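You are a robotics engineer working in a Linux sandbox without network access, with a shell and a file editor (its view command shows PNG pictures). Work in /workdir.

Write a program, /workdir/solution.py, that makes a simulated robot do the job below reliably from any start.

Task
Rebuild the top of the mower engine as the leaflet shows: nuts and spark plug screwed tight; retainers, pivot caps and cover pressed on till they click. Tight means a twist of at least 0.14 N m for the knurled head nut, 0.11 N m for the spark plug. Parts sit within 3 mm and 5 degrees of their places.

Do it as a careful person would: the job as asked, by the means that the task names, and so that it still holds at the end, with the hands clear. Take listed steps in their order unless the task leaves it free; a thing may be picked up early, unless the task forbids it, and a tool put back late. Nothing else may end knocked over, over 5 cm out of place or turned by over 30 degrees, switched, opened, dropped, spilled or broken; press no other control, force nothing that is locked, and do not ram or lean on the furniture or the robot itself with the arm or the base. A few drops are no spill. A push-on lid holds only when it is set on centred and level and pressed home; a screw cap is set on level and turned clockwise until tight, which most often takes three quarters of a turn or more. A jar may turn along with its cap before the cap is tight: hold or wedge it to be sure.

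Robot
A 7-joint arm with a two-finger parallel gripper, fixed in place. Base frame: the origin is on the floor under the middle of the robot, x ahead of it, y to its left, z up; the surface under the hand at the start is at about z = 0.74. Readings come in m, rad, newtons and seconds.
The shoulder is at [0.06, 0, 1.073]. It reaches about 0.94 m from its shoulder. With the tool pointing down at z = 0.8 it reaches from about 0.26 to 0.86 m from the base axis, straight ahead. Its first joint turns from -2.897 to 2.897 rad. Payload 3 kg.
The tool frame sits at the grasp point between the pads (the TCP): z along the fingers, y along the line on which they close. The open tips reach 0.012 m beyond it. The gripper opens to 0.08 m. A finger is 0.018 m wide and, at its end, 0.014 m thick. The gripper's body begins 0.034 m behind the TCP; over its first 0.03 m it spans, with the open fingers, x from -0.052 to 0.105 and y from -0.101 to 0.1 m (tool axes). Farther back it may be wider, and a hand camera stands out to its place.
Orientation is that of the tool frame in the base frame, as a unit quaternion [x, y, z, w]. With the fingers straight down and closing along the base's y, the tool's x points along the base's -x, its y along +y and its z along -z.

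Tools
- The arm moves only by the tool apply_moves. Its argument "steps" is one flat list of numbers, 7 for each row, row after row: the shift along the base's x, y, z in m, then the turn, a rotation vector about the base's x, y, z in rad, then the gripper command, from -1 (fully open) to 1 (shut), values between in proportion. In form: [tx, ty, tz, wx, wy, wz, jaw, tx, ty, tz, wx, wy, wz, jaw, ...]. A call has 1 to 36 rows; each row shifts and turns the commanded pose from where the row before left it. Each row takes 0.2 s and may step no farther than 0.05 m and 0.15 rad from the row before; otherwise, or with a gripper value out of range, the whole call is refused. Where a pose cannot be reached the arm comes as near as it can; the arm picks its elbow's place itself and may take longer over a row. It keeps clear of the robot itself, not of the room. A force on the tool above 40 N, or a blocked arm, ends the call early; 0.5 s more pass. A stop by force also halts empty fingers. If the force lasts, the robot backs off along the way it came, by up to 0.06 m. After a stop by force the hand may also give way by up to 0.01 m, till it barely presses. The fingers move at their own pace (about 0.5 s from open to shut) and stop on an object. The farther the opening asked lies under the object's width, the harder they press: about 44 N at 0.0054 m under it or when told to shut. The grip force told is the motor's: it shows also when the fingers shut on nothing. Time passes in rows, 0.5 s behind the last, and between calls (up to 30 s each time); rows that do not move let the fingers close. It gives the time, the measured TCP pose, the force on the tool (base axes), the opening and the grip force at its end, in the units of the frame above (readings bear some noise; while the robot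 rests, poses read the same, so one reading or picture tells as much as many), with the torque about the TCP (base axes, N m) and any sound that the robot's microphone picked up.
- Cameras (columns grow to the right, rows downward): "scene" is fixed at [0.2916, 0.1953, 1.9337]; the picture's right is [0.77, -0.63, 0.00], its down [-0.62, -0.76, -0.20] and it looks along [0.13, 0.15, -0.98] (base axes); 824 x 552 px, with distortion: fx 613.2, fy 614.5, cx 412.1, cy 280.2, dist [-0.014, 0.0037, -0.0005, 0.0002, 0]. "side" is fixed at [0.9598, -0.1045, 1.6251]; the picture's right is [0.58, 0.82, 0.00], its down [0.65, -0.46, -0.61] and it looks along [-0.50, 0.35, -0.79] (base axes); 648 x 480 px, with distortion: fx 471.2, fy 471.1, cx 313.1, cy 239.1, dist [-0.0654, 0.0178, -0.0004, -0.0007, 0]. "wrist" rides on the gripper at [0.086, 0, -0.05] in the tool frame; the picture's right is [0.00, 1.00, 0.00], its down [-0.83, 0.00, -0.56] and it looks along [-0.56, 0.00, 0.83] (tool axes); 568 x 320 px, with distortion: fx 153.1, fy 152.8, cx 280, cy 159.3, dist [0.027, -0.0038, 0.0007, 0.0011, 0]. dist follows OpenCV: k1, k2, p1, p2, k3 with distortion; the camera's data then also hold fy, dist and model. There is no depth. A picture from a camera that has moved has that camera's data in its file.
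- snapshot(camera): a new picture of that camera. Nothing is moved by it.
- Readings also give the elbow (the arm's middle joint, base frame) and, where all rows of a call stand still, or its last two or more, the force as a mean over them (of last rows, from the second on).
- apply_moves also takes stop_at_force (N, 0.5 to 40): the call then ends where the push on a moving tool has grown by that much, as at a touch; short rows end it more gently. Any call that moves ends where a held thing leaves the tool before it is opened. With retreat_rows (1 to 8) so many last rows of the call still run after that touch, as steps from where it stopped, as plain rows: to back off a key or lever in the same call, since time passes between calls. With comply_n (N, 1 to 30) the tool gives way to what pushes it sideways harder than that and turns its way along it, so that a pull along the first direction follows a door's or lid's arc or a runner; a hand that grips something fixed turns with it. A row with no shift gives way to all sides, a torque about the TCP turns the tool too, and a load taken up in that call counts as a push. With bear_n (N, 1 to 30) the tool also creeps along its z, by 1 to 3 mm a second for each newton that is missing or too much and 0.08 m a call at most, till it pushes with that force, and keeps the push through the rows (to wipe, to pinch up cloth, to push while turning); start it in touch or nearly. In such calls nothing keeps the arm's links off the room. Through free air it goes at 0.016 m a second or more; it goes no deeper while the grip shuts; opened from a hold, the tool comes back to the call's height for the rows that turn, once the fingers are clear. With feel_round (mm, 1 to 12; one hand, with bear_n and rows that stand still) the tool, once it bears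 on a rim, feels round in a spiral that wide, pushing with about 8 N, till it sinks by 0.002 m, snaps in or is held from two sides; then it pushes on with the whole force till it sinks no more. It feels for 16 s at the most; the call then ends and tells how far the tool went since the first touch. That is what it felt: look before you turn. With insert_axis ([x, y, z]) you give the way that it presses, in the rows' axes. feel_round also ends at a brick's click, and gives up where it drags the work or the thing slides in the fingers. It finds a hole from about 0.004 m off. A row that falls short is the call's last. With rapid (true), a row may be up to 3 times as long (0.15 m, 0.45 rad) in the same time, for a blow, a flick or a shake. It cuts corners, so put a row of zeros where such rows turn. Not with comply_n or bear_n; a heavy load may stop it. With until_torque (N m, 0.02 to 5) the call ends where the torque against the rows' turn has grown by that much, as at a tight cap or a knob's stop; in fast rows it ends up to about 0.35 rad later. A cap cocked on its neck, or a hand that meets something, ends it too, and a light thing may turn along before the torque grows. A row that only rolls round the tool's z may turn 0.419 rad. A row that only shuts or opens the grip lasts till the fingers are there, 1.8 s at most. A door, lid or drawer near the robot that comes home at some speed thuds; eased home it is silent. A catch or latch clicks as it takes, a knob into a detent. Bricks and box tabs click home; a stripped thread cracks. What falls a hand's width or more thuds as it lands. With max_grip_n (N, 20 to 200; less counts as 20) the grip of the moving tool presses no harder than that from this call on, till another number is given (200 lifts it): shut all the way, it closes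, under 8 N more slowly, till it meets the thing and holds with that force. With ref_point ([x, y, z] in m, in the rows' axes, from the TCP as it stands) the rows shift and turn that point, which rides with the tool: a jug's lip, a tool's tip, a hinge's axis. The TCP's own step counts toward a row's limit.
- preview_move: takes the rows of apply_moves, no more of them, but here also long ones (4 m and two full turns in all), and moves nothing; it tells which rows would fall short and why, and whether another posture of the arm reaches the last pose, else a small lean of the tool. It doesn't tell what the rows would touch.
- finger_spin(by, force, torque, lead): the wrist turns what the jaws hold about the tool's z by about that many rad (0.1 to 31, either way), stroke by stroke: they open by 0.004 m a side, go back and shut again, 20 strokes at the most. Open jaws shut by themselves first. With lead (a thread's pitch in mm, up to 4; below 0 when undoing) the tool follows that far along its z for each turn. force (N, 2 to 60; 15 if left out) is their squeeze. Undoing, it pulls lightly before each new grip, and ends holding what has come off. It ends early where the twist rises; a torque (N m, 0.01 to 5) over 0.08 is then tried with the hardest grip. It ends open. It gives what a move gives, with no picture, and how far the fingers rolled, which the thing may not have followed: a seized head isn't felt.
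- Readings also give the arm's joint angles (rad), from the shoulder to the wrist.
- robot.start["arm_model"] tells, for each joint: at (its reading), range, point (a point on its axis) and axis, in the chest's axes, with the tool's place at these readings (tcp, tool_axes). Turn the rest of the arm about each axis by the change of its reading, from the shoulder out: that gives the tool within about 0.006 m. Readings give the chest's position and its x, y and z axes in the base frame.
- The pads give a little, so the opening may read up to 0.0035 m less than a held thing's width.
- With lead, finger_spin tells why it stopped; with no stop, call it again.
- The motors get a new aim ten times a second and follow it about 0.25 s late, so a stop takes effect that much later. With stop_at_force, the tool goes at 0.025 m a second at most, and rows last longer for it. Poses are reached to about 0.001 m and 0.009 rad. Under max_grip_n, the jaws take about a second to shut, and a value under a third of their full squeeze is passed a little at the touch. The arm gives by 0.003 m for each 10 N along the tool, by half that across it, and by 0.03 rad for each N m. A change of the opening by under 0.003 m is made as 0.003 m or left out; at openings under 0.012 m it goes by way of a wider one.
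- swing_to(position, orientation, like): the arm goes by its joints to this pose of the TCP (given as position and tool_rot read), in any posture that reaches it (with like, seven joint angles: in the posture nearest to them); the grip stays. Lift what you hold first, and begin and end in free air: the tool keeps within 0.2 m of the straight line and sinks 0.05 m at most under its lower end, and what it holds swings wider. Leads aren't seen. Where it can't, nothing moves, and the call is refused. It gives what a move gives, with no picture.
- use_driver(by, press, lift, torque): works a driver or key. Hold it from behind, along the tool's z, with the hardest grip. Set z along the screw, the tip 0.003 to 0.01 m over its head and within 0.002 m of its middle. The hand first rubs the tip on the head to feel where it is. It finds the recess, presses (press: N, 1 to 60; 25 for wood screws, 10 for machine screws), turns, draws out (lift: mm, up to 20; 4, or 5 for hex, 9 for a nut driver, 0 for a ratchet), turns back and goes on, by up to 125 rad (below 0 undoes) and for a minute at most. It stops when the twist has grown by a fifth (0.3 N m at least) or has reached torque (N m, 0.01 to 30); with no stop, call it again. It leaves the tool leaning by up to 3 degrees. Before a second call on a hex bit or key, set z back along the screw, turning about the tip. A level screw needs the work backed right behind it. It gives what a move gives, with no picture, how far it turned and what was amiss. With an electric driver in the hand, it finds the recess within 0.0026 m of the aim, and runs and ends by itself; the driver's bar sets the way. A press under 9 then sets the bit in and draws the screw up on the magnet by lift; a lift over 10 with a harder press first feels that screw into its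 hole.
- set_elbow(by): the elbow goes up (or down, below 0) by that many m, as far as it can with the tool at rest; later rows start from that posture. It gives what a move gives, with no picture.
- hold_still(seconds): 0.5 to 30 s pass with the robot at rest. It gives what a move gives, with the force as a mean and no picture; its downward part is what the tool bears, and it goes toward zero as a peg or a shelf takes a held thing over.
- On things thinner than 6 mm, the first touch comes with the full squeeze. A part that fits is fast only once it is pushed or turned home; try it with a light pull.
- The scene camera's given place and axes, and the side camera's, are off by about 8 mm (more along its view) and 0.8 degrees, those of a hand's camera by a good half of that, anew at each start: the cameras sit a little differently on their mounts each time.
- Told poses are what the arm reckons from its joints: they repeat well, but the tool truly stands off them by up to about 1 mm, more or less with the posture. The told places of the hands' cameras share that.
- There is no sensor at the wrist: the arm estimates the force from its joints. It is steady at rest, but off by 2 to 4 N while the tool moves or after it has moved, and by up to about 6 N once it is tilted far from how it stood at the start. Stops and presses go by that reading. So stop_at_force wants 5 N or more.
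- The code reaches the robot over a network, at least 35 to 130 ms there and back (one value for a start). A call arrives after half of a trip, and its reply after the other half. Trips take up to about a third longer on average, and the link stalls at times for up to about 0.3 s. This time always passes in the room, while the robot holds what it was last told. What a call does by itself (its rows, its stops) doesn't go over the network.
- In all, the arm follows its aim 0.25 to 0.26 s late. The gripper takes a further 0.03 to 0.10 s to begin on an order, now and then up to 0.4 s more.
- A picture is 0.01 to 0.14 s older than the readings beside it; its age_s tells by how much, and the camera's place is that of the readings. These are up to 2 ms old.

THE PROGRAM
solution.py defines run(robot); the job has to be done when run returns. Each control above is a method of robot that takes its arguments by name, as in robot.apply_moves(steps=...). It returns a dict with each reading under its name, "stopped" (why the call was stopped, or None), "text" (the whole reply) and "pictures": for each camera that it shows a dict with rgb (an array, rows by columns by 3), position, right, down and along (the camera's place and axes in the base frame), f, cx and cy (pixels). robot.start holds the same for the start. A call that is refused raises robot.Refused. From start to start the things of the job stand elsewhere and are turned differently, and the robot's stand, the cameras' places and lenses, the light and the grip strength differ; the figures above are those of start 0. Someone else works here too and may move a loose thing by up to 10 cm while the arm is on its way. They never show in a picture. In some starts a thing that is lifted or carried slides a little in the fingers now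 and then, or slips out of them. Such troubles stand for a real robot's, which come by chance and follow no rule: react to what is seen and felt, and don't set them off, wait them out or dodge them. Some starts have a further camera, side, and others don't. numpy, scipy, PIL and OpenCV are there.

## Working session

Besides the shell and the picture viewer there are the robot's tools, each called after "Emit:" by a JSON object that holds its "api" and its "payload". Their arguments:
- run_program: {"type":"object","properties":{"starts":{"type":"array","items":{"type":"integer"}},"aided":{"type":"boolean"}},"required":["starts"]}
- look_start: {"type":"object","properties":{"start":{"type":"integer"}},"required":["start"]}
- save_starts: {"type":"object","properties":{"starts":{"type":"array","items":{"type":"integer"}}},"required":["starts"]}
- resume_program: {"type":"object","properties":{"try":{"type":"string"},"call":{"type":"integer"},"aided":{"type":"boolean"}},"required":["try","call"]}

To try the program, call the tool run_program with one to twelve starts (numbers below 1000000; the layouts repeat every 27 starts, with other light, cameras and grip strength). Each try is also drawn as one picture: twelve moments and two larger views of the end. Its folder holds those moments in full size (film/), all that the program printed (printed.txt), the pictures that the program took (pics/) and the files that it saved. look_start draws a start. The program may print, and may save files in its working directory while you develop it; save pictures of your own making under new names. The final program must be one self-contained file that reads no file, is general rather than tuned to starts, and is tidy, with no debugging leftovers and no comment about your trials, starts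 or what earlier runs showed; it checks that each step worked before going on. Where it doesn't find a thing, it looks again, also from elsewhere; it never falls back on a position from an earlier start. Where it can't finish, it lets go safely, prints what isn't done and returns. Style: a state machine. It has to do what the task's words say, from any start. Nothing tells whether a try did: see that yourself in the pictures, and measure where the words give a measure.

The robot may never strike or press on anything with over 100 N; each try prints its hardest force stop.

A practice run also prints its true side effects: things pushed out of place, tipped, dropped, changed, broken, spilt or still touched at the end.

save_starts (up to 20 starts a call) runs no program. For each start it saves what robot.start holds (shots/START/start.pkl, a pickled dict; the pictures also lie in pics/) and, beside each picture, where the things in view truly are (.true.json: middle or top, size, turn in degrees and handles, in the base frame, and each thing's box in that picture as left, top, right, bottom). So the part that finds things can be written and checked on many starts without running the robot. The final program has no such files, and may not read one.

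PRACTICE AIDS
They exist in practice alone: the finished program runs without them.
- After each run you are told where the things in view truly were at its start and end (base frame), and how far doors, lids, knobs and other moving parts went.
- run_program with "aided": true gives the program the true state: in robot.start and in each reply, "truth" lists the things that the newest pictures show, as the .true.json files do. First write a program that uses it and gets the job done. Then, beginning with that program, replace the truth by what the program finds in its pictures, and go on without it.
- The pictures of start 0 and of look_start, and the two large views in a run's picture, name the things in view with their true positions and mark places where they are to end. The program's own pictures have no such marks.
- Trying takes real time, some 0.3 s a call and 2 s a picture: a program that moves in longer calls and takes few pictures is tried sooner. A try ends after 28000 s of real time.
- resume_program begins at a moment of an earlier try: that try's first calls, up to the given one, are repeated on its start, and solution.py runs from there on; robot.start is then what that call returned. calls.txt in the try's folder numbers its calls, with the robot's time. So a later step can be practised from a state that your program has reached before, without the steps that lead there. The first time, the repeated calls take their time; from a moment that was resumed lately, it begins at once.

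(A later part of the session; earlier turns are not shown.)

View /workdir/tmp/a.png

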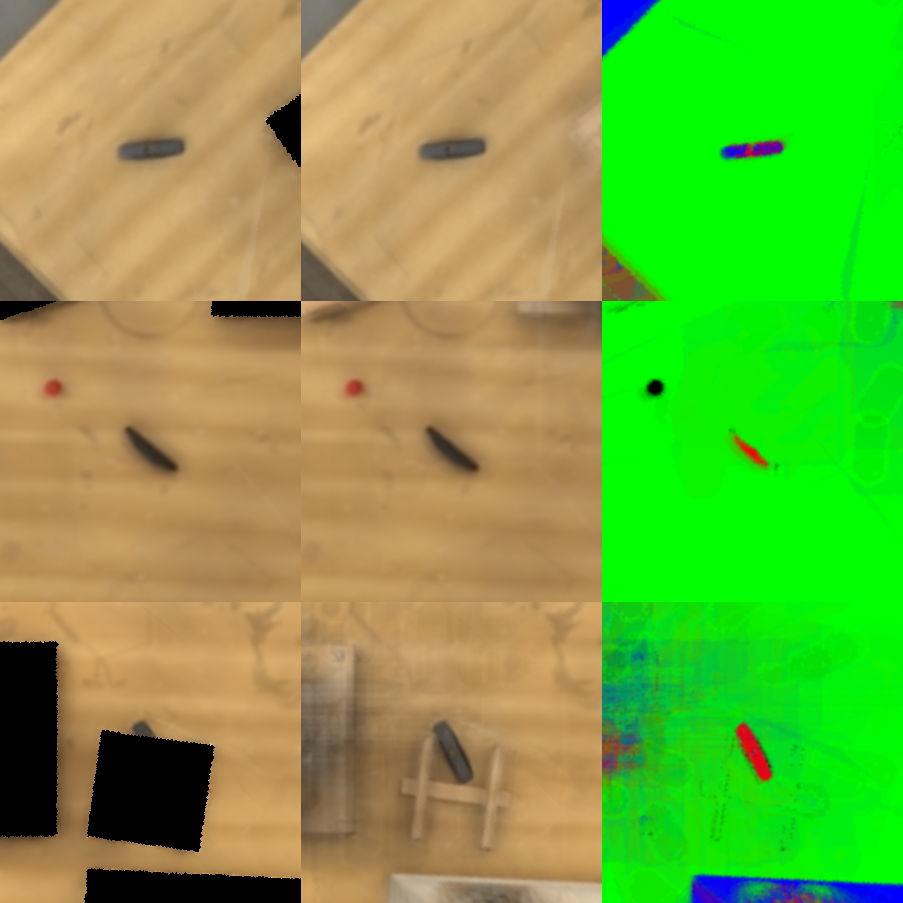

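```bash
cd /workdir; cat src/e_parts.py; dev/n.sh 065_start124 676 840 | cut -c1-180 | grep -v "holder\|slot\|drift"
```

```text
# ------------------------------------------------------------------------------------------------
# The engine and its parts. Round parts have their origin at the foot of their axis; the block,
# the gasket and the head have it on their top face.
# ------------------------------------------------------------------------------------------------

TABLE_GUESS = 0.74
DECK = 160.0        # the block's top face over the table
STUDS = [(-48, 33), (48, 33), (48, -33), (-48, -33)]
SIDES = (16, -16)   # x of the two valves, rocker posts and push rods
POST_Y, ROD_Y, PLUG_Y = 27, 54, -34
ROD_LENGTH = 126
ROD_SLOTS = (0, 55)     # x of the holder's two holes for the rods
HOLDER_TOP = 24
ROD_END = ((3, ROD_LENGTH - 3), (2.1, ROD_LENGTH - 0.9), (0.8, ROD_LENGTH))


def deck_drawing(eye):
    return np.vstack([frame(-60, 60, -49, 69, 0, 12, 10), circle(0, 0, 0, 18.5, 20, 1)]
                     + [circle(x, ROD_Y, 0, 3.5, 8, 1) for x in SIDES]
                     + [flanks(x, y, 3.7, 8, 40, eye, 4) for x, y in STUDS])


def gasket_drawing(eye):
    holes = np.vstack([circle(0, 0, 0, 33, 24, 0)] + [circle(x, y, 0, 4.4, 8, 0) for x, y in STUDS]
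                      + [circle(x, ROD_Y, 0, 4.2, 6, 0) for x in SIDES])
    holes[:, 3:6] *= -1
    rows = np.vstack([rounded(-60, 60, -49, 69, 0, 12, 10), holes])
    rows[np.sum(rows[:, 3:6] * (eye - rows[:, :3]), 1) > 0, 2] = -1.5
    return rows


def stand_drawing(eye):
    return np.vstack([frame(30, 40, -40, 60, -1.5, 2, 12, -1), frame(-40, -30, -40, 60, -1.5, 2, 12, -1),
                      line((-28, 2, -8.5), (28, 2, -8.5), (0, -1, 0), 8, -1),
                      line((-28, 18, -8.5), (28, 18, -8.5), (0, 1, 0), 8, -1)])


def head_drawing(eye):
    return np.vstack([frame(-60, 60, -49, 67, 0, 12, 8), circle(0, PLUG_Y, 0, 7.2, 14, 1),
                      frame(-29.5, 29.5, -13.5, 67.5, 10, 3, 6)]
                     + [circle(x, y, 0, 4.35, 8, 1) for x, y in STUDS])


def head_holes_drawing(eye):
    return np.vstack([circle(0, PLUG_Y, 0, 7.2, 20, 1)] + [circle(x, ROD_Y, 0, 3.7, 16, 1) for x in SIDES])


def silhouette(*bodies, spacing=3.0, marks=()):
    return lambda eye: np.vstack([outline(bodies, eye, spacing), *marks])


rod_top_drawing = silhouette(turned((3, ROD_LENGTH - 20), *ROD_END), spacing=2)


def past_rod_drawing(eye):
    """Edges that would show if the rod went on beyond its top."""
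    return flanks(0, 0, 3, ROD_LENGTH + 2, ROD_LENGTH + 10, eye, 4)


def rod_tip_drawing(eye):
    arc = np.linspace(0, 1.4, 5)
    rows = outline([turned((3, 70), *zip(3 * np.cos(arc), 3 - 3 * np.sin(arc)))], eye, 0.7)
    return rows[(rows[:, 2] < 3.5) | (rows[:, 2] < 40) & (np.arange(len(rows)) % 6 == 0)]


def whole_rod_drawing(eye, sign=0, hidden=0):
    """With more weight on the ends; hidden is the length that is left out at the foot."""
    rows = outline([turned(*ROD_END, *[(radius, ROD_LENGTH - z) for radius, z in ROD_END])], eye, 0.7, sign)
    ends = abs(rows[:, 2] - ROD_LENGTH / 2) > ROD_LENGTH / 2 - 3
    return rows[(ends | (np.arange(len(rows)) % 6 == 0)) & (rows[:, 2] > hidden - 1)]


def nut_drawing(eye):
    holes = [circle(0, 0, z, 4.2, 12, 1) for z, side in ((17.3, 1), (0.3, -1)) if side * unit(eye - z * UP)[2] > 0.2]
    return np.vstack([outline([turned((10, 0), (10, 2.6)), turned((8.8, 2.6), (8.8, 17))], eye, 3), *holes])


def holder_drawing(eye):
    return np.vstack([frame(-80, 80, -30, 30, HOLDER_TOP, 2, 8), circle(-55, 0, HOLDER_TOP, 7, 16, 1)])


def leaflet_drawing(eye):
    return np.vstack([line((-210, 0, 3), (210, 0, 3), (0, -1, 0), 30, 0)]
                     + [line((x, 10, 17), (x, 75, 130), (np.sign(x), 0, 0), 10, 0) for x in (-216, 216)])


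def upright(radius, bottom, top, x=0, y=0):
    return (x, y, bottom), (x, y, top), radius


def box(x0, x1, y0, y1, z0, z1, corner=0):
    return (x0 + corner, y0 + corner, z0), (x1 - corner, y1 - corner, z1), corner


def at(x=0.0, y=0.0, z=0.0, R=np.eye(3)):
    return Pose(np.array([x, y, z]) * MM, R)


@dataclass(eq=False)
class Kind:
    name: str
    count: int
    drawing: object
    boxes: list             # (low corner, high corner, swelling) of the solids that cover it
    colour: str = ""        # its patch of colour as it lies on the table: half sizes and height
    half: tuple = ()
    level: float = 8.0
    rest: Pose = field(default_factory=at)      # its frame in that of the patch, on the table
    ways: int = 1           # in how many ways round the patch can be read
    righted: "Kind" = None  # if it has fallen over: what it is once it is tipped up by a quarter turn

    @property
    def round(self):
        return len(self.half) == 1

    @property
    def proper(self):
        return self.righted.proper if self.righted else self

    @property
    def core(self):
        """Points round its largest solid, a little inside it."""
        low, high, radius = max(self.boxes, key=lambda b: np.prod(np.subtract(b[1], b[0]) + [2 * b[2], 2 * b[2], 0]))
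        return np.vstack([ring(*corner, max(radius - 1.5, 0), 8) for corner in box_points(low, high)])


BLOCK = Kind("block", 1, deck_drawing,
             [box(-122, 122, -83.5, 107.5, -160, -142), box(-46, 41, -80, 104, -142, -137),
              box(-46, 41, -63, 87, -142, -105), box(-80, 87, -59, 83, -142, -58, 8),
              box(66, 76, -65, 89, -142, -55), box(-88, 94, -16, 40, -128, -72),
              box(-115, 130, -1, 25, -113, -87), box(-62, 62, -52, 72, -58, 0, 10)]
             + [upright(4, 0, 44, x, y) for x, y in STUDS])
LEAFLET = Kind("leaflet", 1, leaflet_drawing,
               [box(-218, 218, 15.2 * k - 3, 190, 26.6 * k, 26.6 * k + 27) for k in range(10)])
HEAD = Kind("head", 1, head_drawing,
            [box(-60, 60, -49, 69, -34, 0, 10), box(-29.5, 29.5, -13.5, 67.5, 0, 10)]
            + [upright(r, z0, z1, x, y) for x in SIDES
               for y, r, z0, z1 in ((POST_Y, 6.4, 0, 30), (POST_Y, 3.75, 30, 46), (0, 4.5, 0, 29))],
            "grey", (60, 59), 34, at(0, -9, 34), 4)
GASKET = Kind("gasket", 1, gasket_drawing, [box(-60, 60, -49, 69, -1.5, 0, 10)],
              "copper", (60, 59), 15, at(0, -10, 15.3), 4)
STAND = Kind("gasket's stand", 1, stand_drawing, [box(-50, 60, -42, 62, -15.3, -1.5)])
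COVER = Kind("cover", 1, silhouette(slab(-33.2, 33.2, -44.4, 44.4, 0, 55, 2), turned((9, 55), (9, 69)), spacing=5),
             [box(-33.2, 33.2, -44.4, 44.4, 0, 55), upright(9, 55, 69)], "black", (33, 44), 45, ways=4)
HOLDER = Kind("rod holder", 1, holder_drawing, [box(-80, 80, -30, 30, 0, HOLDER_TOP)],
              "pale", (80, 30), HOLDER_TOP, ways=2)
ROD = Kind("push rod", 2, silhouette(turned((3, 25), *ROD_END), spacing=2), [upright(3, 0, ROD_LENGTH)])
ROCKER_BODY = np.vstack([box_points((-x, -y, 0), (x, y, z)) for x, y, z in (
    (8, 10, 9), (7.7, 20, 7), (7.4, 29.4, 4.2), (6.2, 32, 3.4), (3.6, 33, 3))])
ROCKER = Kind("rocker", 2, silhouette(ROCKER_BODY, spacing=4),
              [box(-8, 8, -33, 33, 0, 10)], "black", (8, 33))
PLUG = Kind("spark plug", 1,
            silhouette(turned((6.5, 0), (6.5, 12)), turned((9, 12), (9, 17)), turned((10.8, 17), (10.8, 32)),
                       turned((6.7, 32), (5.7, 62)), turned((3, 62), (3, 70))),
            [upright(6.5, 0, 12), upright(11.5, 12, 32), upright(6.7, 32, 70)],
            "grey", (8, 33), 10, at(0, 35, 10, turn([1, 0, 0], 90 * DEG)), 2)
NUT = Kind("nut", 4, nut_drawing, [upright(10, 0, 18)], "brass", (9.5,))
SPRING = Kind("spring", 2, silhouette(turned((8.6, 0), (9.6, 1), (9.6, 19), (8.6, 20))),
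              [upright(10, 0, 20)], "blue", (10,))
RETAINER = Kind("retainer", 2, silhouette(turned((9.8, 0), (10.1, 8)), marks=[circle(0, 0, 8, 3, 10, 1)]),
                [upright(10, 0, 8)], "grey", (10.5,))
CAP = Kind("pivot cap", 2, silhouette(turned((5.8, 0), (5.8, 6.2)),
                                      turned((7.2, 6.2), (7.2, 14), (6.5, 14.8)), spacing=2.5),
           [upright(7.3, 0, 15.5)], "red", (7.3,))
LOOSE = (HEAD, GASKET, COVER, ROCKER, PLUG, NUT, SPRING, CAP, RETAINER)


def lying(kind, half, height, middle, tilt=90, yaw=0):
    """The kind on its side, with its top toward the patch's -y."""
    R = turn([1, 0, 0], tilt * DEG) @ turn(UP, yaw * DEG)
    return replace(kind, half=half, rest=at(z=height, R=R) @ at(z=-middle), ways=1, righted=kind)


def upside_down(kind, height):
    """The lying kind, tipped over once more."""
    R = turn([1, 0, 0], 180 * DEG) @ turn(UP, 90 * DEG * (not kind.proper.round))
    return replace(kind, half=kind.proper.half[::-1], rest=at(z=height, R=R), righted=kind)


LYING_NUT = lying(NUT, (9, 9), 9.4, 9, 94)
LYING_CAP = lying(CAP, (7, 7.5), 7.2, 8.5)
LYING_ROCKER = lying(ROCKER, (33, 5), 8, 5, yaw=90)
LYING_COVERS = (lying(COVER, (33.2, 28), 44.4, 27.5), lying(COVER, (44.4, 28), 33.2, 27.5, yaw=90))
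UPTURNED_COVERS = (replace(lying(COVER, (33.2, 44), 41.5, 27.5, 180), righted=LYING_COVERS[0]),
                   replace(lying(COVER, (33.2, 50), 40.8, 27.5, 159.5), righted=LYING_COVERS[0]),
                   replace(lying(COVER, (44.4, 42), 39.2, 27.5, 151.7, 90), righted=LYING_COVERS[1]))
FALLEN = (LYING_NUT, LYING_CAP, LYING_ROCKER, lying(SPRING, (9.6, 10), 9.6, 10), *LYING_COVERS, *UPTURNED_COVERS,
          upside_down(LYING_NUT, 17.3), upside_down(LYING_CAP, 14.8), upside_down(LYING_ROCKER, 9))
LYING_ROD = replace(lying(ROD, (3, 63), 3, 63), drawing=whole_rod_drawing, colour="black")


@dataclass(eq=False)
class Thing:
    kind: Kind
    pose: Pose

    @property
    def solids(self):
        return [Solid(self.pose, *shape) for shape in self.kind.boxes]

    @property
    def patch(self):
        return self.pose @ self.kind.rest.inverse()


def solids_of(things):
    return [solid for thing in things for solid in thing.solids]


[679 v50 t1242] head n=2 match=0.88 seen=1.00 at=(0.40,0.64,35.5) yaw=-0.07
[679 v50 t1242] == FETCH spark plug
[679 v50 t1242] relocate spark plug at=(208.3,105.3,-150.0)
[683 v51 t1252] search spark plug moved=173.6 at=(373.8,232.3,-160.0) tilt=0.00
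[683 v51 t1252] bred spark plug spare=26.0 q4=0.81 swivel=-0.45 n=320
[687 v52 t1261] sight spark plug match=0.30 seen=1.00 share=0.00 moved=16.9
[691 v53 t1272] TROUBLE the spark plug is not where it was 
[691 v53 t1272] == RECOVER spark plug
[692 v53 t1276] == SURVEY spark plug
[772 v73 t1432] head n=2 match=0.83 seen=1.00 at=(0.30,0.65,35.5) yaw=0.17
[772 v73 t1432] == FETCH spark plug
[772 v73 t1432] relocate spark plug at=(206.2,106.3,-150.0)
[776 v74 t1444] sight spark plug match=0.60 seen=1.00 share=0.85 moved=4.2
[782 v74 t1452] grip spark plug gap=69.1 force=37.4 miss=(-0.22,0.00,0.04) cost=35.0
[783 v74 t1454] carry lift=0 far=295.9 got=0
[783 v74 t1454] carry lift=45 far=295.9 got=0
[784 v74 t1458] over ok=1 far=295.7
[786 v74 t1464] arrived off=0.20
[794 v74 t1477] == FETCH spark plug
[798 v75 t1485] sight spark plug match=0.50 seen=1.00 share=0.77 moved=6.6
[806 v75 t1495] grip spark plug gap=10.9 force=37.0 miss=(1.19,0.00,-1.73) cost=0
[807 v75 t1497] carry lift=0 far=296.8 got=300
[809 v75 t1506] over ok=1 far=234.4
[811 v75 t1515] arrived off=0.18
[814 v76 t1519] load spark plug held=0.32 match=0.50 seen=0.65 slide=3.8
[817 v76 t1524] lower above=11.7 off=(-9.4,-0.66) force=(0.00,-0.60,-0.70)
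[818 v76 t1525] lower above=11.7 off=(-9.3,-0.46) force=(-0.90,-1.50,-0.70)
[818 v76 t1525] feel
[819 v76 t1542] TROUBLE the spark plug does not go into its hole 
[819 v76 t1542] == RECOVER spark plug
[822 v77 t1547] load spark plug held=0.53 match=0.36 seen=0.74 slide=7.8
[824 v77 t1551] lower above=11.3 off=(-9.2,-0.69) force=(-1.20,-0.10,-1.70)
[825 v77 t1552] lower above=11.3 off=(-9.1,-0.66) force=(-1.10,-0.20,-0.90)
[825 v77 t1552] feel
[826 v77 t1569] TROUBLE the spark plug does not go into its hole 
[826 v77 t1569] == RECOVER spark plug
[827 v77 t1572] carry lift=0 far=288.7 got=300
[829 v77 t1580] over ok=1 far=0.91
[831 v77 t1584] arrived off=0.04
[837 v77 t1596] == SURVEY spark plug
```

```bash
cd /workdir && ls src dev tmp | head -150 && wc -l src/* && cat src/i_bench.py
```

```text
dev:
__pycache__
base0.py
build.py
calall.py
det.py
devkit.py
ed.py
exp.py
fit.py
hard.py
lib.py
lu.py
n.sh
plan1.py
plan2.py
rec.py
shape.py
show.py
stats.py
t.sh
t1.py
tr.sh
trailer.py
u.py
v1.py
v2.py

src:
a_base.py
b_kin.py
c_view.py
d_fit.py
e_parts.py
f_find.py
g_arm.py
h_plan.py
i_bench.py
ik_gasket.py
j_skills.py
jr_rods.py
k_job.py

tmp:
_all.py
a.png
b.png
bad0.pkl
bad1.pkl
block.pkl
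c.png
c1.py
c14.py
c14b.py
c2.py
c3.py
cal.pkl
d1.txt
d2.txt
drops.py
e.py
e1.py
e10.py
e11.py
e2.py
e3.py
e4.py
e5.py
e6.py
e7.py
e8.py
e9.py
ex.py
final_064.py
g1.py
g2.py
g21.py
g3.py
h1.txt
h2.txt
h3.py
h4.py
head.pkl
hook_cover.py
hook_drag.py
hook_roddrop.py
hook_rods.py
hook_topple.py
leaf.png
lineups.pkl
low.pkl
lu1.py
lu2.py
m.py
m0.png
m1.png
m1.py
m10.png
m10.py
m11.png
m11.py
m12.png
m12.py
m13.png
m14.png
m15.png
m2.png
m2.py
m3.png
m3.py
m4.png
m4.py
m5.png
m5.py
m6.png
m6.py
m7.png
m7.py
m8.png
m8.py
m9.png
m9.py
mont0.png
mont1.png
mont2.png
ms.py
o0
o1
pm.py
pm1.txt
pm2.txt
pm3.py
pm4.py
r1.py
r2.py
rods.pkl
rs.py
rs2.py
rs3.py
rv.py
s.py
s1.py
src_051
src_052
src_054
src_055
src_057
src_058
src_061
src_064
   117 src/a_base.py
   153 src/b_kin.py
   166 src/c_view.py
   187 src/d_fit.py
   209 src/e_parts.py
   220 src/f_find.py
   137 src/g_arm.py
   258 src/h_plan.py
   446 src/i_bench.py
   265 src/ik_gasket.py
   395 src/j_skills.py
   172 src/jr_rods.py
   197 src/k_job.py
  2922 total
# ------------------------------------------------------------------------------------------------
# The bench: what stands where, and how the arm gets about, looks, picks up and puts down
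# ------------------------------------------------------------------------------------------------

# Places on the table, in the engine's frame, from above which it is looked over.
SURVEYS = ([(0, 170), (190, 130), (380, 20), (220, -100), (-150, -120), (-380, 0), (-200, 110)],
           [(-110, 180), (110, 190), (320, 170), (450, -90), (160, 0), (30, -170), (-170, -10),
            (-330, -120), (-400, 140)])


class Bench:
    way_back = (); scenes = ()  # DEVONLY
    def __init__(self, robot):
        self.arm = Arm(robot)
        self.chain = self.arm.chain
        self.level, self.deck, self.table = TABLE_GUESS, None, None
        self.fixed, self.loose, self.mounted = [], [], []
        self.kept_free = []             # (centres, radii) of balls within which nothing is put down
        self.load = self.grasp = None   # the thing in the hand, in the tool's frame, and its grasp
        self.care = 6.0
        self.way_back = []              # the poses through which the hand last came down

    @property
    def things(self):
        return self.fixed + self.loose + self.mounted

    @property
    def planner(self):
        return Planner(self.chain, self.level, self.things, self.care)

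    @property
    def pace(self):
        """Millimetres for each row: a load goes slowly, lest it be flung off the table if it slips."""
        return 20.0 if self.load else 40.0

    @property
    def knows_all(self):
        return all(len(self.all_of(kind)) == kind.count for kind in (ROD, *LOOSE))

    def all_of(self, kind):
        return [thing for thing in self.things if thing.kind.proper is kind]

    def above(self, goal):
        """How far (mm) the tool is above a pose."""
        return (self.arm.pose.p[2] - goal.p[2]) / MM

    def sweep(self, path, gap):
        """(centres, radii) of balls that cover the hand and the arm along a path, and some more."""
        balls = hand_balls(gap, 6)
        centres, radii = self.chain.arm_balls(self.chain.solve(path, 0.0)[0])
        return [(np.array([pose.points(balls[:, :3]) for pose in path]), balls[:, 3] + 4), (centres, radii + 14)]

    def in_the_way(self, solids):
        return any(room(solids, centres, radii).min() < 0 for centres, radii in self.kept_free)

    # Getting about

    def rise(self):
        """Goes up to where the arm can swing freely, if need be by feeling back the way it came."""
        arm = self.arm
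        for pose in [arm.aim, *self.way_back]:
            if pose is not arm.aim and arm.touch(pose, 12, 0):
                break
            spot = self.planner.way_up(arm.pose, arm.joints, arm.gap, self.load)
            if spot:
                arm.glide(*spot.way, step=self.pace)
            if spot or pose in self.way_back[-1:]:
                self.way_back = []
                return
        raise Trouble("there is no free way up")

    def swing(self, top, joints, splits=2):
        """Swings to a pose above everything; in stages if the robot finds no way at one go."""
        arm = self.arm
        if abs(arm.joints - joints).max() < 0.1:
            arm.glide(top, step=self.pace)
            return
        if arm.swing(top, joints):
            return
        note("swing refused", a=arm.joints, b=joints)
        if not splits:
            raise Trouble("the arm finds no way to swing")
        middle = (arm.joints + joints)[None] / 2
        p, R, _, _ = self.chain.forward(middle)
        height = max(p[0, 2], top.p[2], arm.pose.p[2]) + 40 * MM
        stage = Pose(np.r_[self.chain.shoulder[:2], height] + 0.6 * heading(self.chain.azimuth(p[0])),
                     pointing(bearing(R[0])))
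        self.swing(stage, self.chain.solve([stage], 0.0)[0][0], splits - 1)
        self.swing(top, joints, splits - 1)

    def get_clear(self):
        """Backs the hand out after a trouble; returns the load, as last held, if that is lost."""
        arm, lost = self.arm, None
        if self.load and (arm.dropped or arm.gap < self.grasp.width / 3):
            lost = Thing(self.load.kind, arm.pose @ self.load.pose)
            self.load = self.grasp = None
        if not self.load and (arm.reply["grip_force"] > 3 or arm.opening < arm.gap - 2):
            arm.grip(arm.gap + 8)
        back = UP if self.load else -arm.pose.R[:, 2]
        arm.touch(arm.pose.shifted(45 * MM * back), 20, 0)
        return lost

    def reaching(self, pose, p):
        """The pose at another place, turned as the arm turns to get there."""
        return Pose(p, turn(UP, self.chain.azimuth(p) - self.chain.azimuth(pose.p)) @ pose.R)

    def carry_low(self, goal):
        """Takes the load toward a point low over the table, as far as there is ample room."""
        arm, planner = self.arm, self.planner
        short = 190 if goal[2] > arm.aim.p[2] + 100 * MM else 0
        for lift in (0, 45):
            start, far = arm.aim.raised(lift), apart(arm.aim.p, goal) - short
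            if far < 50:
                return
            end = self.reaching(start, start.p + far * MM * unit((goal - start.p) * [1, 1, 0]))
            path = between(arm.aim, start, 12, 0.1) + between(start, end, 12, 0.1)
            spare, joints = planner.rate(path, arm.gap, (), self.load, arm.joints)
            free = np.flatnonzero(np.minimum.accumulate(spare) > np.clip(spare[0] - 1, 0, 15))
            last = next((k for k in free[:7:-3] if planner.way_up(path[k], joints[k], arm.gap, self.load)), None)
            note("carry", lift=lift, far=far, got=12 * (last or 0))
            if last:
                arm.glide(start, path[last], step=self.pace)

    def carry_over(self, top, joints):
        """Turns the load where it is and takes it straight to a pose above everything, if it can."""
        arm = self.arm
        turned = self.reaching(top, np.r_[arm.aim.p[:2], max(arm.aim.p[2], top.p[2])])
        posture = self.planner.passes(top, joints, [turned], arm.gap, (), self.load)
        note("over", ok=posture is not None, far=apart(top.p, turned.p))
        if posture is not None:
            self.swing(turned, posture)
            arm.glide(top, step=self.pace)
            note("arrived", off=abs(arm.joints - joints).max())

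    def travel(self, spot, opening=None):
        arm, way = self.arm, [spot.pose]
        opening = arm.opening if opening is None else opening
        if self.load and self.load.kind is not GASKET:
            self.carry_low(spot.pose.p)
        end = None
        if apart(arm.pose.p, spot.pose.p) < 150:
            end = self.planner.passes(arm.pose, arm.joints, way, max(arm.gap, opening), (), self.load, 10)
        if end is None or abs(end - spot.joints).max() > 0.25 or abs(end - arm.joints).max() > 1.0:
            self.rise()
            if self.load:
                self.carry_over(spot.way[-1], spot.top_joints)
            self.swing(spot.way[-1], spot.top_joints)
            way = spot.way[-2::-1] + way
        arm.opening, self.way_back = opening, [spot.pose, *spot.way]
        arm.glide(*way, step=self.pace)
        note("drift", planned=spot.joints, got=arm.joints) if abs(arm.joints - spot.joints)[[0, 2]].max() > 0.2 else None

    def view_from(self, poses):
        """A picture from the first of the tool poses that can be reached, or None."""
        spot = self.planner.first(poses, self.arm.gap, self.load)
        if spot is None:
            return None
        self.travel(spot)
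        return self.arm.look()

    def view_of(self, target, distance, pitch=-34, yaws=(0, 180)):
        """A picture of a point from above, or from nearer to the robot if that is out of reach."""
        azimuth = self.chain.azimuth(target)
        return self.view_from([self.arm.viewpoint(target - back * MM * heading(azimuth), azimuth + yaw * DEG,
                                                  pitch * DEG, distance)
                               for back in range(0, 300, 30) for yaw in yaws])

    # Looking

    def locate_block(self):
        """Finds the block, and by its known shape how the camera sits on the hand."""
        arm, deck = self.arm, None
        ahead = self.chain.azimuth(arm.pose.p)
        for aside in (0, -50, 50, -100, 100):
            target = np.r_[self.chain.shoulder[:2], self.level] + 0.52 * heading(ahead + aside * DEG)
            view = self.view_of(target, 520, -30)
            deck = view and find_deck(view, self.level)
            if deck:
                break
        if not deck:
            raise Trouble("the engine block is not in sight")
        self.fixed = [Thing(BLOCK, deck)]
        azimuth = self.chain.azimuth(deck.p)
        views = [self.view_from([arm.viewpoint(deck(0, 10), azimuth + yaw * DEG, (pitch + more) * DEG, distance)
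                                 for more in (0, 10, 20)])
                 for yaw, pitch, distance in ((0, -30, 230), (-90, 0, 190), (180, -10, 190), (90, 0, 190), (0, 0, 165))]
        views = [view for view in views if view]
        deck = max((fit(views, deck_drawing, deck.moved(yaw=yaw * DEG), FLAT_ANY_HEIGHT, WIDE_SEARCH, calibrate=True)
                    for yaw in range(0, 360, 90)), key=lambda found: found.match).pose
        deck = self.calibrate(views, deck, FLAT_ANY_HEIGHT)
        tool = Pose(deck(0, 0, 12), pointing(deck.yaw + np.pi))
        spot = self.planner.first([tool.raised(40), tool.spun(np.pi).raised(40)], arm.SHUT)
        if spot is None:
            raise Trouble("the engine block is out of reach")
        self.travel(spot, arm.SHUT)
        arm.settle(spot.pose.raised(-33), 15)
        if not arm.touch(spot.pose.raised(-48), 5):
            raise Trouble("the fingers did not find the engine block")
        note("deck touch", above=self.above(tool), z=arm.pose.p[2] * 1e3 - 12)
        self.deck = self.calibrate(views, deck.raised(self.above(tool)), FLAT)
        self.level = self.deck(z=-DECK)[2]
        arm.glide(spot.pose)

    def calibrate(self, views, deck, freedom):
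        """Fits the deck and the camera's offset on its mount to the views; returns the deck."""
        for reaches in [WIDE_SEARCH] * 3 + [(2, 1.5)]:
            found = fit(views, deck_drawing, deck, freedom, reaches, calibrate=True)
            deck = found.pose
            for view in views:
                view.mount = found.mount
        note("calibrate", match=found.match, mount=found.mount * 1e3, z=deck.p[2] * 1e3)
        if len(views) < 3 or found.match < 0.73:
            raise Trouble("the engine block could not be measured")
        self.arm.mount, self.fixed = found.mount, [Thing(BLOCK, deck)]
        return deck

    def survey(self):
        """Finds all that is still to be mounted; looks from other places if something is missing."""
        wanted = {kind: kind.count - sum(thing.kind is kind for thing in self.mounted) for kind in LOOSE}
        wanted = {kind: count for kind, count in wanted.items() if count}
        views = []
        for places in SURVEYS:
            views += [self.view_of(self.deck(x, y, -DECK), 410) for x, y in places]
            views = [view for view in views if view]
            if not self.all_of(LEAFLET):
                self.table = Table(views, self.deck, self.chain.shoulder)
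                self.fixed += filter(None, [find_leaflet(self.table, self.deck)])
            self.fixed = [thing for thing in self.fixed if thing.kind is not HOLDER]
            stands = self.all_of(STAND) if GASKET in wanted else []
            known = [thing for thing in self.fixed + self.mounted if thing not in stands]
            found = find_things(views, {HOLDER: 1, **wanted}, known, self.table, self.deck.p, 720)
            self.fixed += [thing for thing in found if thing.kind is HOLDER]
            self.loose = [thing for thing in found if thing.kind is not HOLDER]
            if not self.all_of(STAND):
                self.fixed += [Thing(STAND, gasket.pose) for gasket in self.all_of(GASKET)]
            for holder in self.all_of(HOLDER):
                guesses = (rod.pose(z=ROD_LENGTH / 2) for rod in rod_guesses(views, self.things, self.table))
                places = itertools.chain([holder.pose.p], itertools.islice(guesses, 4))
                for rod in itertools.islice(self.find_rods(places), ROD.count - len(self.all_of(ROD))):
                    self.loose.append(rod)
            if self.all_of(LEAFLET) and self.knows_all:
                return

    def view_holder(self):
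        """A picture of the rod holder, by which it is measured anew."""
        holder, = self.all_of(HOLDER)
        view = self.view_of(holder.pose(20, 0, 40), 280, -5, (0, 180, 60, -60))
        found = view and fit([view], holder_drawing, holder.pose, FLAT)
        note("holder", match=found.match, seen=found.seen, moved=holder.pose.local(found.pose.p)) if found else None
        if not found or found.match < 0.6:
            raise Trouble("the rod holder is not where it was")
        holder.pose = found.pose
        return view

    def free_slots(self):
        """The poses in the holder in which no rod is known to stand."""
        slots = [holder.pose.moved(x, 0, 5) for holder in self.all_of(HOLDER) for x in ROD_SLOTS]
        return [slot for slot in slots
                if all(apart(slot.p, thing.pose.p) > 25 for thing in self.loose if thing.kind is ROD)]

    def find_rods(self, places):
        """Yields the rods that are not known yet: those upright in the holder, then any near the places."""
        view = self.view_holder()
        for slot in self.free_slots():
            found = pinpoint_rod(view, slot)
            note("slot", match=found.match, seen=found.seen, lean=slot.local(found.pose.p))
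            if found.match > 0.7:
                yield Thing(ROD, found.pose)
        for place in places:
            yield from filter(None, [self.rod_near(place)])

    def rod_near(self, place):
        """A rod that lies or leans near a place, as seen from three sides, or None."""
        for _ in range(2):
            views = [self.view_of(np.r_[place[:2], self.level + 30 * MM], 240, -10, side + np.array([0, 25, -25]))
                     for side in (-110, 0, 110)]
            views = [view for view in views if view]
            rod = next(rod_guesses(views, self.things, self.table), None)
            if rod is None:
                return None
            was, place = place, rod.pose(z=ROD_LENGTH / 2)
            if apart(was, place) < 60:
                break
        found = fit_rod([view.without(solids_of(self.loose)) for view in views], rod, FREE)
        note("rod near", match=found.match, seen=found.seen, at=self.deck.local(found.pose(z=63)), tilt=found.pose.tilt / DEG)
        return rod_between(found.pose.p, found.pose(z=ROD_LENGTH)) if found.match > 0.5 else None

    def view_near(self, thing):
        """A picture from where the hand is, without the other things."""
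        others = [other for other in self.loose if other is not thing and other.kind is not ROD]
        held = [Thing(self.load.kind, self.arm.pose @ self.load.pose)] if self.load else []
        return self.arm.look().without(solids_of(others + held))

    def sight(self, thing, strictly=False):
        """Measures a loose thing from where the hand is; False if it is not where or as it was."""
        view = self.view_near(thing)
        if thing.kind is ROD:
            found, share = pinpoint_rod(view, thing.pose), 1.0
        elif thing.kind is LYING_ROD:
            found, share = fit_rod([view], thing, FLAT), 1.0
        else:
            found = pinpoint([view], thing)
            share = colour_share(view, Thing(thing.kind, found.pose))
        note("sight", thing.kind.name, match=found.match, seen=found.seen, share=share, moved=apart(found.pose.p, thing.pose.p))
        topples = any(kind.proper is thing.kind.proper for kind in FALLEN)
        if found.match < (0.8 if strictly else 0.65 if share < 0.35 else 0.56 if topples else 0.45):
            return False
        thing.pose = found.pose
        return True

    def search(self, thing):
        """Looks from higher up for a thing that has been moved, and from close by how it lies."""
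        proper, place = thing.kind.proper, thing.patch.p
        view = proper is not ROD and self.view_of(place, 290)
        self.loose.remove(thing)
        known = [other for other in self.things if not (other.kind is STAND and proper is GASKET)]
        found = next(self.find_rods([place]) if proper is ROD else
                     iter(find_things([view], {proper: 1}, known, self.table, place, 300) if view else ()), None)
        if not found:
            raise Trouble(f"the {proper.name} is not where it was")
        note("search", thing.kind.name, moved=apart(found.pose.p, thing.pose.p), at=self.deck.local(found.patch.p), tilt=found.patch.tilt / DEG)
        thing.kind, thing.pose = found.kind, found.pose
        self.loose.append(thing)
        if any(kind.proper is proper for kind in FALLEN):
            views = [self.view_of(thing.patch(z=8), 250 if self.load or proper is COVER else 140, -5, yaws)
                     for yaws in ((0, 180, 30, -30, 150, -150), (90, -90, 60, -60, 120, -120))]
            others = solids_of(other for other in known if other in self.loose and other.kind is not ROD)
            if any(views):
                thing.kind, thing.pose = recognise([one.without(others) for one in views if one], thing)

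    # Picking up and putting down

    def plan_pick(self, thing, choice, usable=None, planner=None):
        """(grasp, spot above it) for the best of the grasps that can be made and used, or None."""
        planner = planner or self.planner
        for grasp, joints in planner.grasps(thing, choice):
            if usable is None or usable(grasp):
                spot = planner.approach(thing, grasp, joints, Thing(thing.kind, grasp.held.inverse()))
                if spot:
                    return grasp, spot
        return None

    def pick(self, thing, choice, usable=None):
        """Picks the thing up with one of the grasps; False if none of them can be made."""
        arm, kind, name = self.arm, thing.kind, thing.kind.name
        for attempt in range(5):
            if thing.kind is not kind:
                raise Trouble(f"the {name} does not lie as it did")
            plan = self.plan_pick(thing, choice, usable)
            if plan is None:
                return False
            grasp, spot = plan
            planned = thing.pose @ grasp.tool
            self.travel(spot, grasp.opening)
            if not self.sight(thing, kind is COVER and not attempt):   # its outline is much the same any way up
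                self.search(thing)
                continue
            tool = thing.pose @ grasp.tool
            spare, _ = self.planner.rate([tool], grasp.opening, (thing,), seed=arm.joints)
            off = apart(tool.p, planned.p) + 35 * abs(wrap(bearing(tool.R) - bearing(planned.R)))
            if off < (8 if spare[0] > -1 else 1.5):
                break
        else:
            raise Trouble(f"the {name} keeps moving")
        back = spot.pose.p - planned.p
        arm.settle(tool.shifted(0.6 * back))
        thin = kind is LYING_ROD    # then the fingers feel for the table and close just above it
        deep = tool.raised(-4 * thin)
        if arm.touch(deep, 8, 7 + 12 * thin) and (self.above(tool) < 4 or arm.touch(deep, 8, 7)) or thin:
            if self.above(tool) > 3:
                raise Trouble(f"the fingers met something on their way to the {name}")
            tool = tool.raised(self.above(tool) + (0.6 if thin else 1))
        arm.settle(tool)
        miss = (thing.pose @ grasp.tool).local(arm.pose.p) * [1, 0, 1]
        arm.grip(arm.SHUT)
        note("grip", name, gap=arm.gap, force=arm.reply["grip_force"], miss=miss, cost=grasp.cost)
        if not max(grasp.width - 3.5, grasp.width / 3) < arm.gap < grasp.width + 3:
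            raise Trouble(f"the fingers did not close on the {name} as they should")
        self.loose.remove(thing)
        self.hold(thing.kind, grasp, grasp.held.inverse().shifted(-miss * MM))
        arm.glide(tool.shifted(back), step=15)
        if thing.kind is ROD:
            arm.glide(arm.aim.raised(10))
        return True

    def tip_up(self, thing, usable=None):
        """Tips a fallen thing up by a quarter turn; False if it cannot be taken as it lies."""
        kind = thing.kind
        if not self.pick(thing, tipping_grasps(kind), usable):
            return False
        self.load.kind = kind.righted
        self.rise()
        thing = self.put_down(lambda there: True)
        self.search(thing)
        if thing.kind is kind:
            raise Trouble(f"the {kind.name} has fallen back")
        return True

    def hold(self, kind, grasp, pose):
        self.load, self.grasp = Thing(kind, pose), grasp

    def let_go(self, opening):
        """Opens the fingers; returns the thing that they held, as it now stands."""
        thing = Thing(self.load.kind, self.arm.pose @ self.load.pose)
        self.load = self.grasp = None
        self.arm.grip(opening)
        return thing

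    def free_places(self, kind):
        """Poses on the table with room all round for the kind, the best first."""
        points = self.table.sheet.points[::5, ::5].reshape(-1, 3)
        size, radius = max(kind.half), self.chain.radius(points)
        points = points[(self.table.margin(points) > 45 + size) & (radius > 0.36) & (radius < 0.76)]
        solids = solids_of(self.things)
        low, high = (room(solids, (points + height * MM * UP)[:, None], np.zeros(1), enough)
                     for height, enough in ((5, size + 55.0), (90, 130.0)))
        merit = (low + high / 2 - 200 * np.maximum(abs(self.chain.radius(points) - 0.56) - 0.1, 0)
                 - 10 * np.linalg.norm(points - self.arm.pose.p, axis=1))
        best = (points[k] for k in np.argsort(-merit) if low[k] > size + 20
                and not self.in_the_way([Solid(Pose(points[k]), *upright(1.5 * size + 10, 0, 2 * size + 15))]))
        for point in itertools.islice(best, 0, 60, 3):
            yield [Pose.flat(*point, self.chain.azimuth(point) + yaw * DEG) @ kind.rest for yaw in range(0, 360, 30)]

    def put_down(self, handy):
        """Sets the load down on the table at a place from which it is handy to take again."""
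        arm, kind, held = self.arm, self.load.kind, self.load.pose.inverse()
        grasp = replace(self.grasp, tool=held, held=held)
        for poses in self.free_places(kind):
            planner = self.planner
            spare, joints = planner.rate([pose.raised(4) @ held for pose in poses], grasp.opening, swivel=0.0)
            for k in np.argsort(abs(joints[:, 4:] - [0, 0.9, np.clip(arm.joints[6], -1.5, 1.5)]) @ [1, 2, 0.5]):
                thing = Thing(kind, poses[k])
                spot = spare[k] >= 0 and handy(thing) and planner.approach(
                    Thing(kind, poses[k].raised(4)), grasp, joints[k], self.load)
                if spot:
                    self.travel(spot)
                    tool = thing.pose @ held
                    arm.settle(tool.raised(16))
                    arm.touch(tool.raised(-1), 5, 8)
                    self.let_go(grasp.opening)
                    self.loose.append(thing)
                    arm.glide(arm.aim.shifted(spot.pose.p - tool.p), step=15)
                    return thing
        raise Trouble(f"there is no room to put the {kind.name} down")
```

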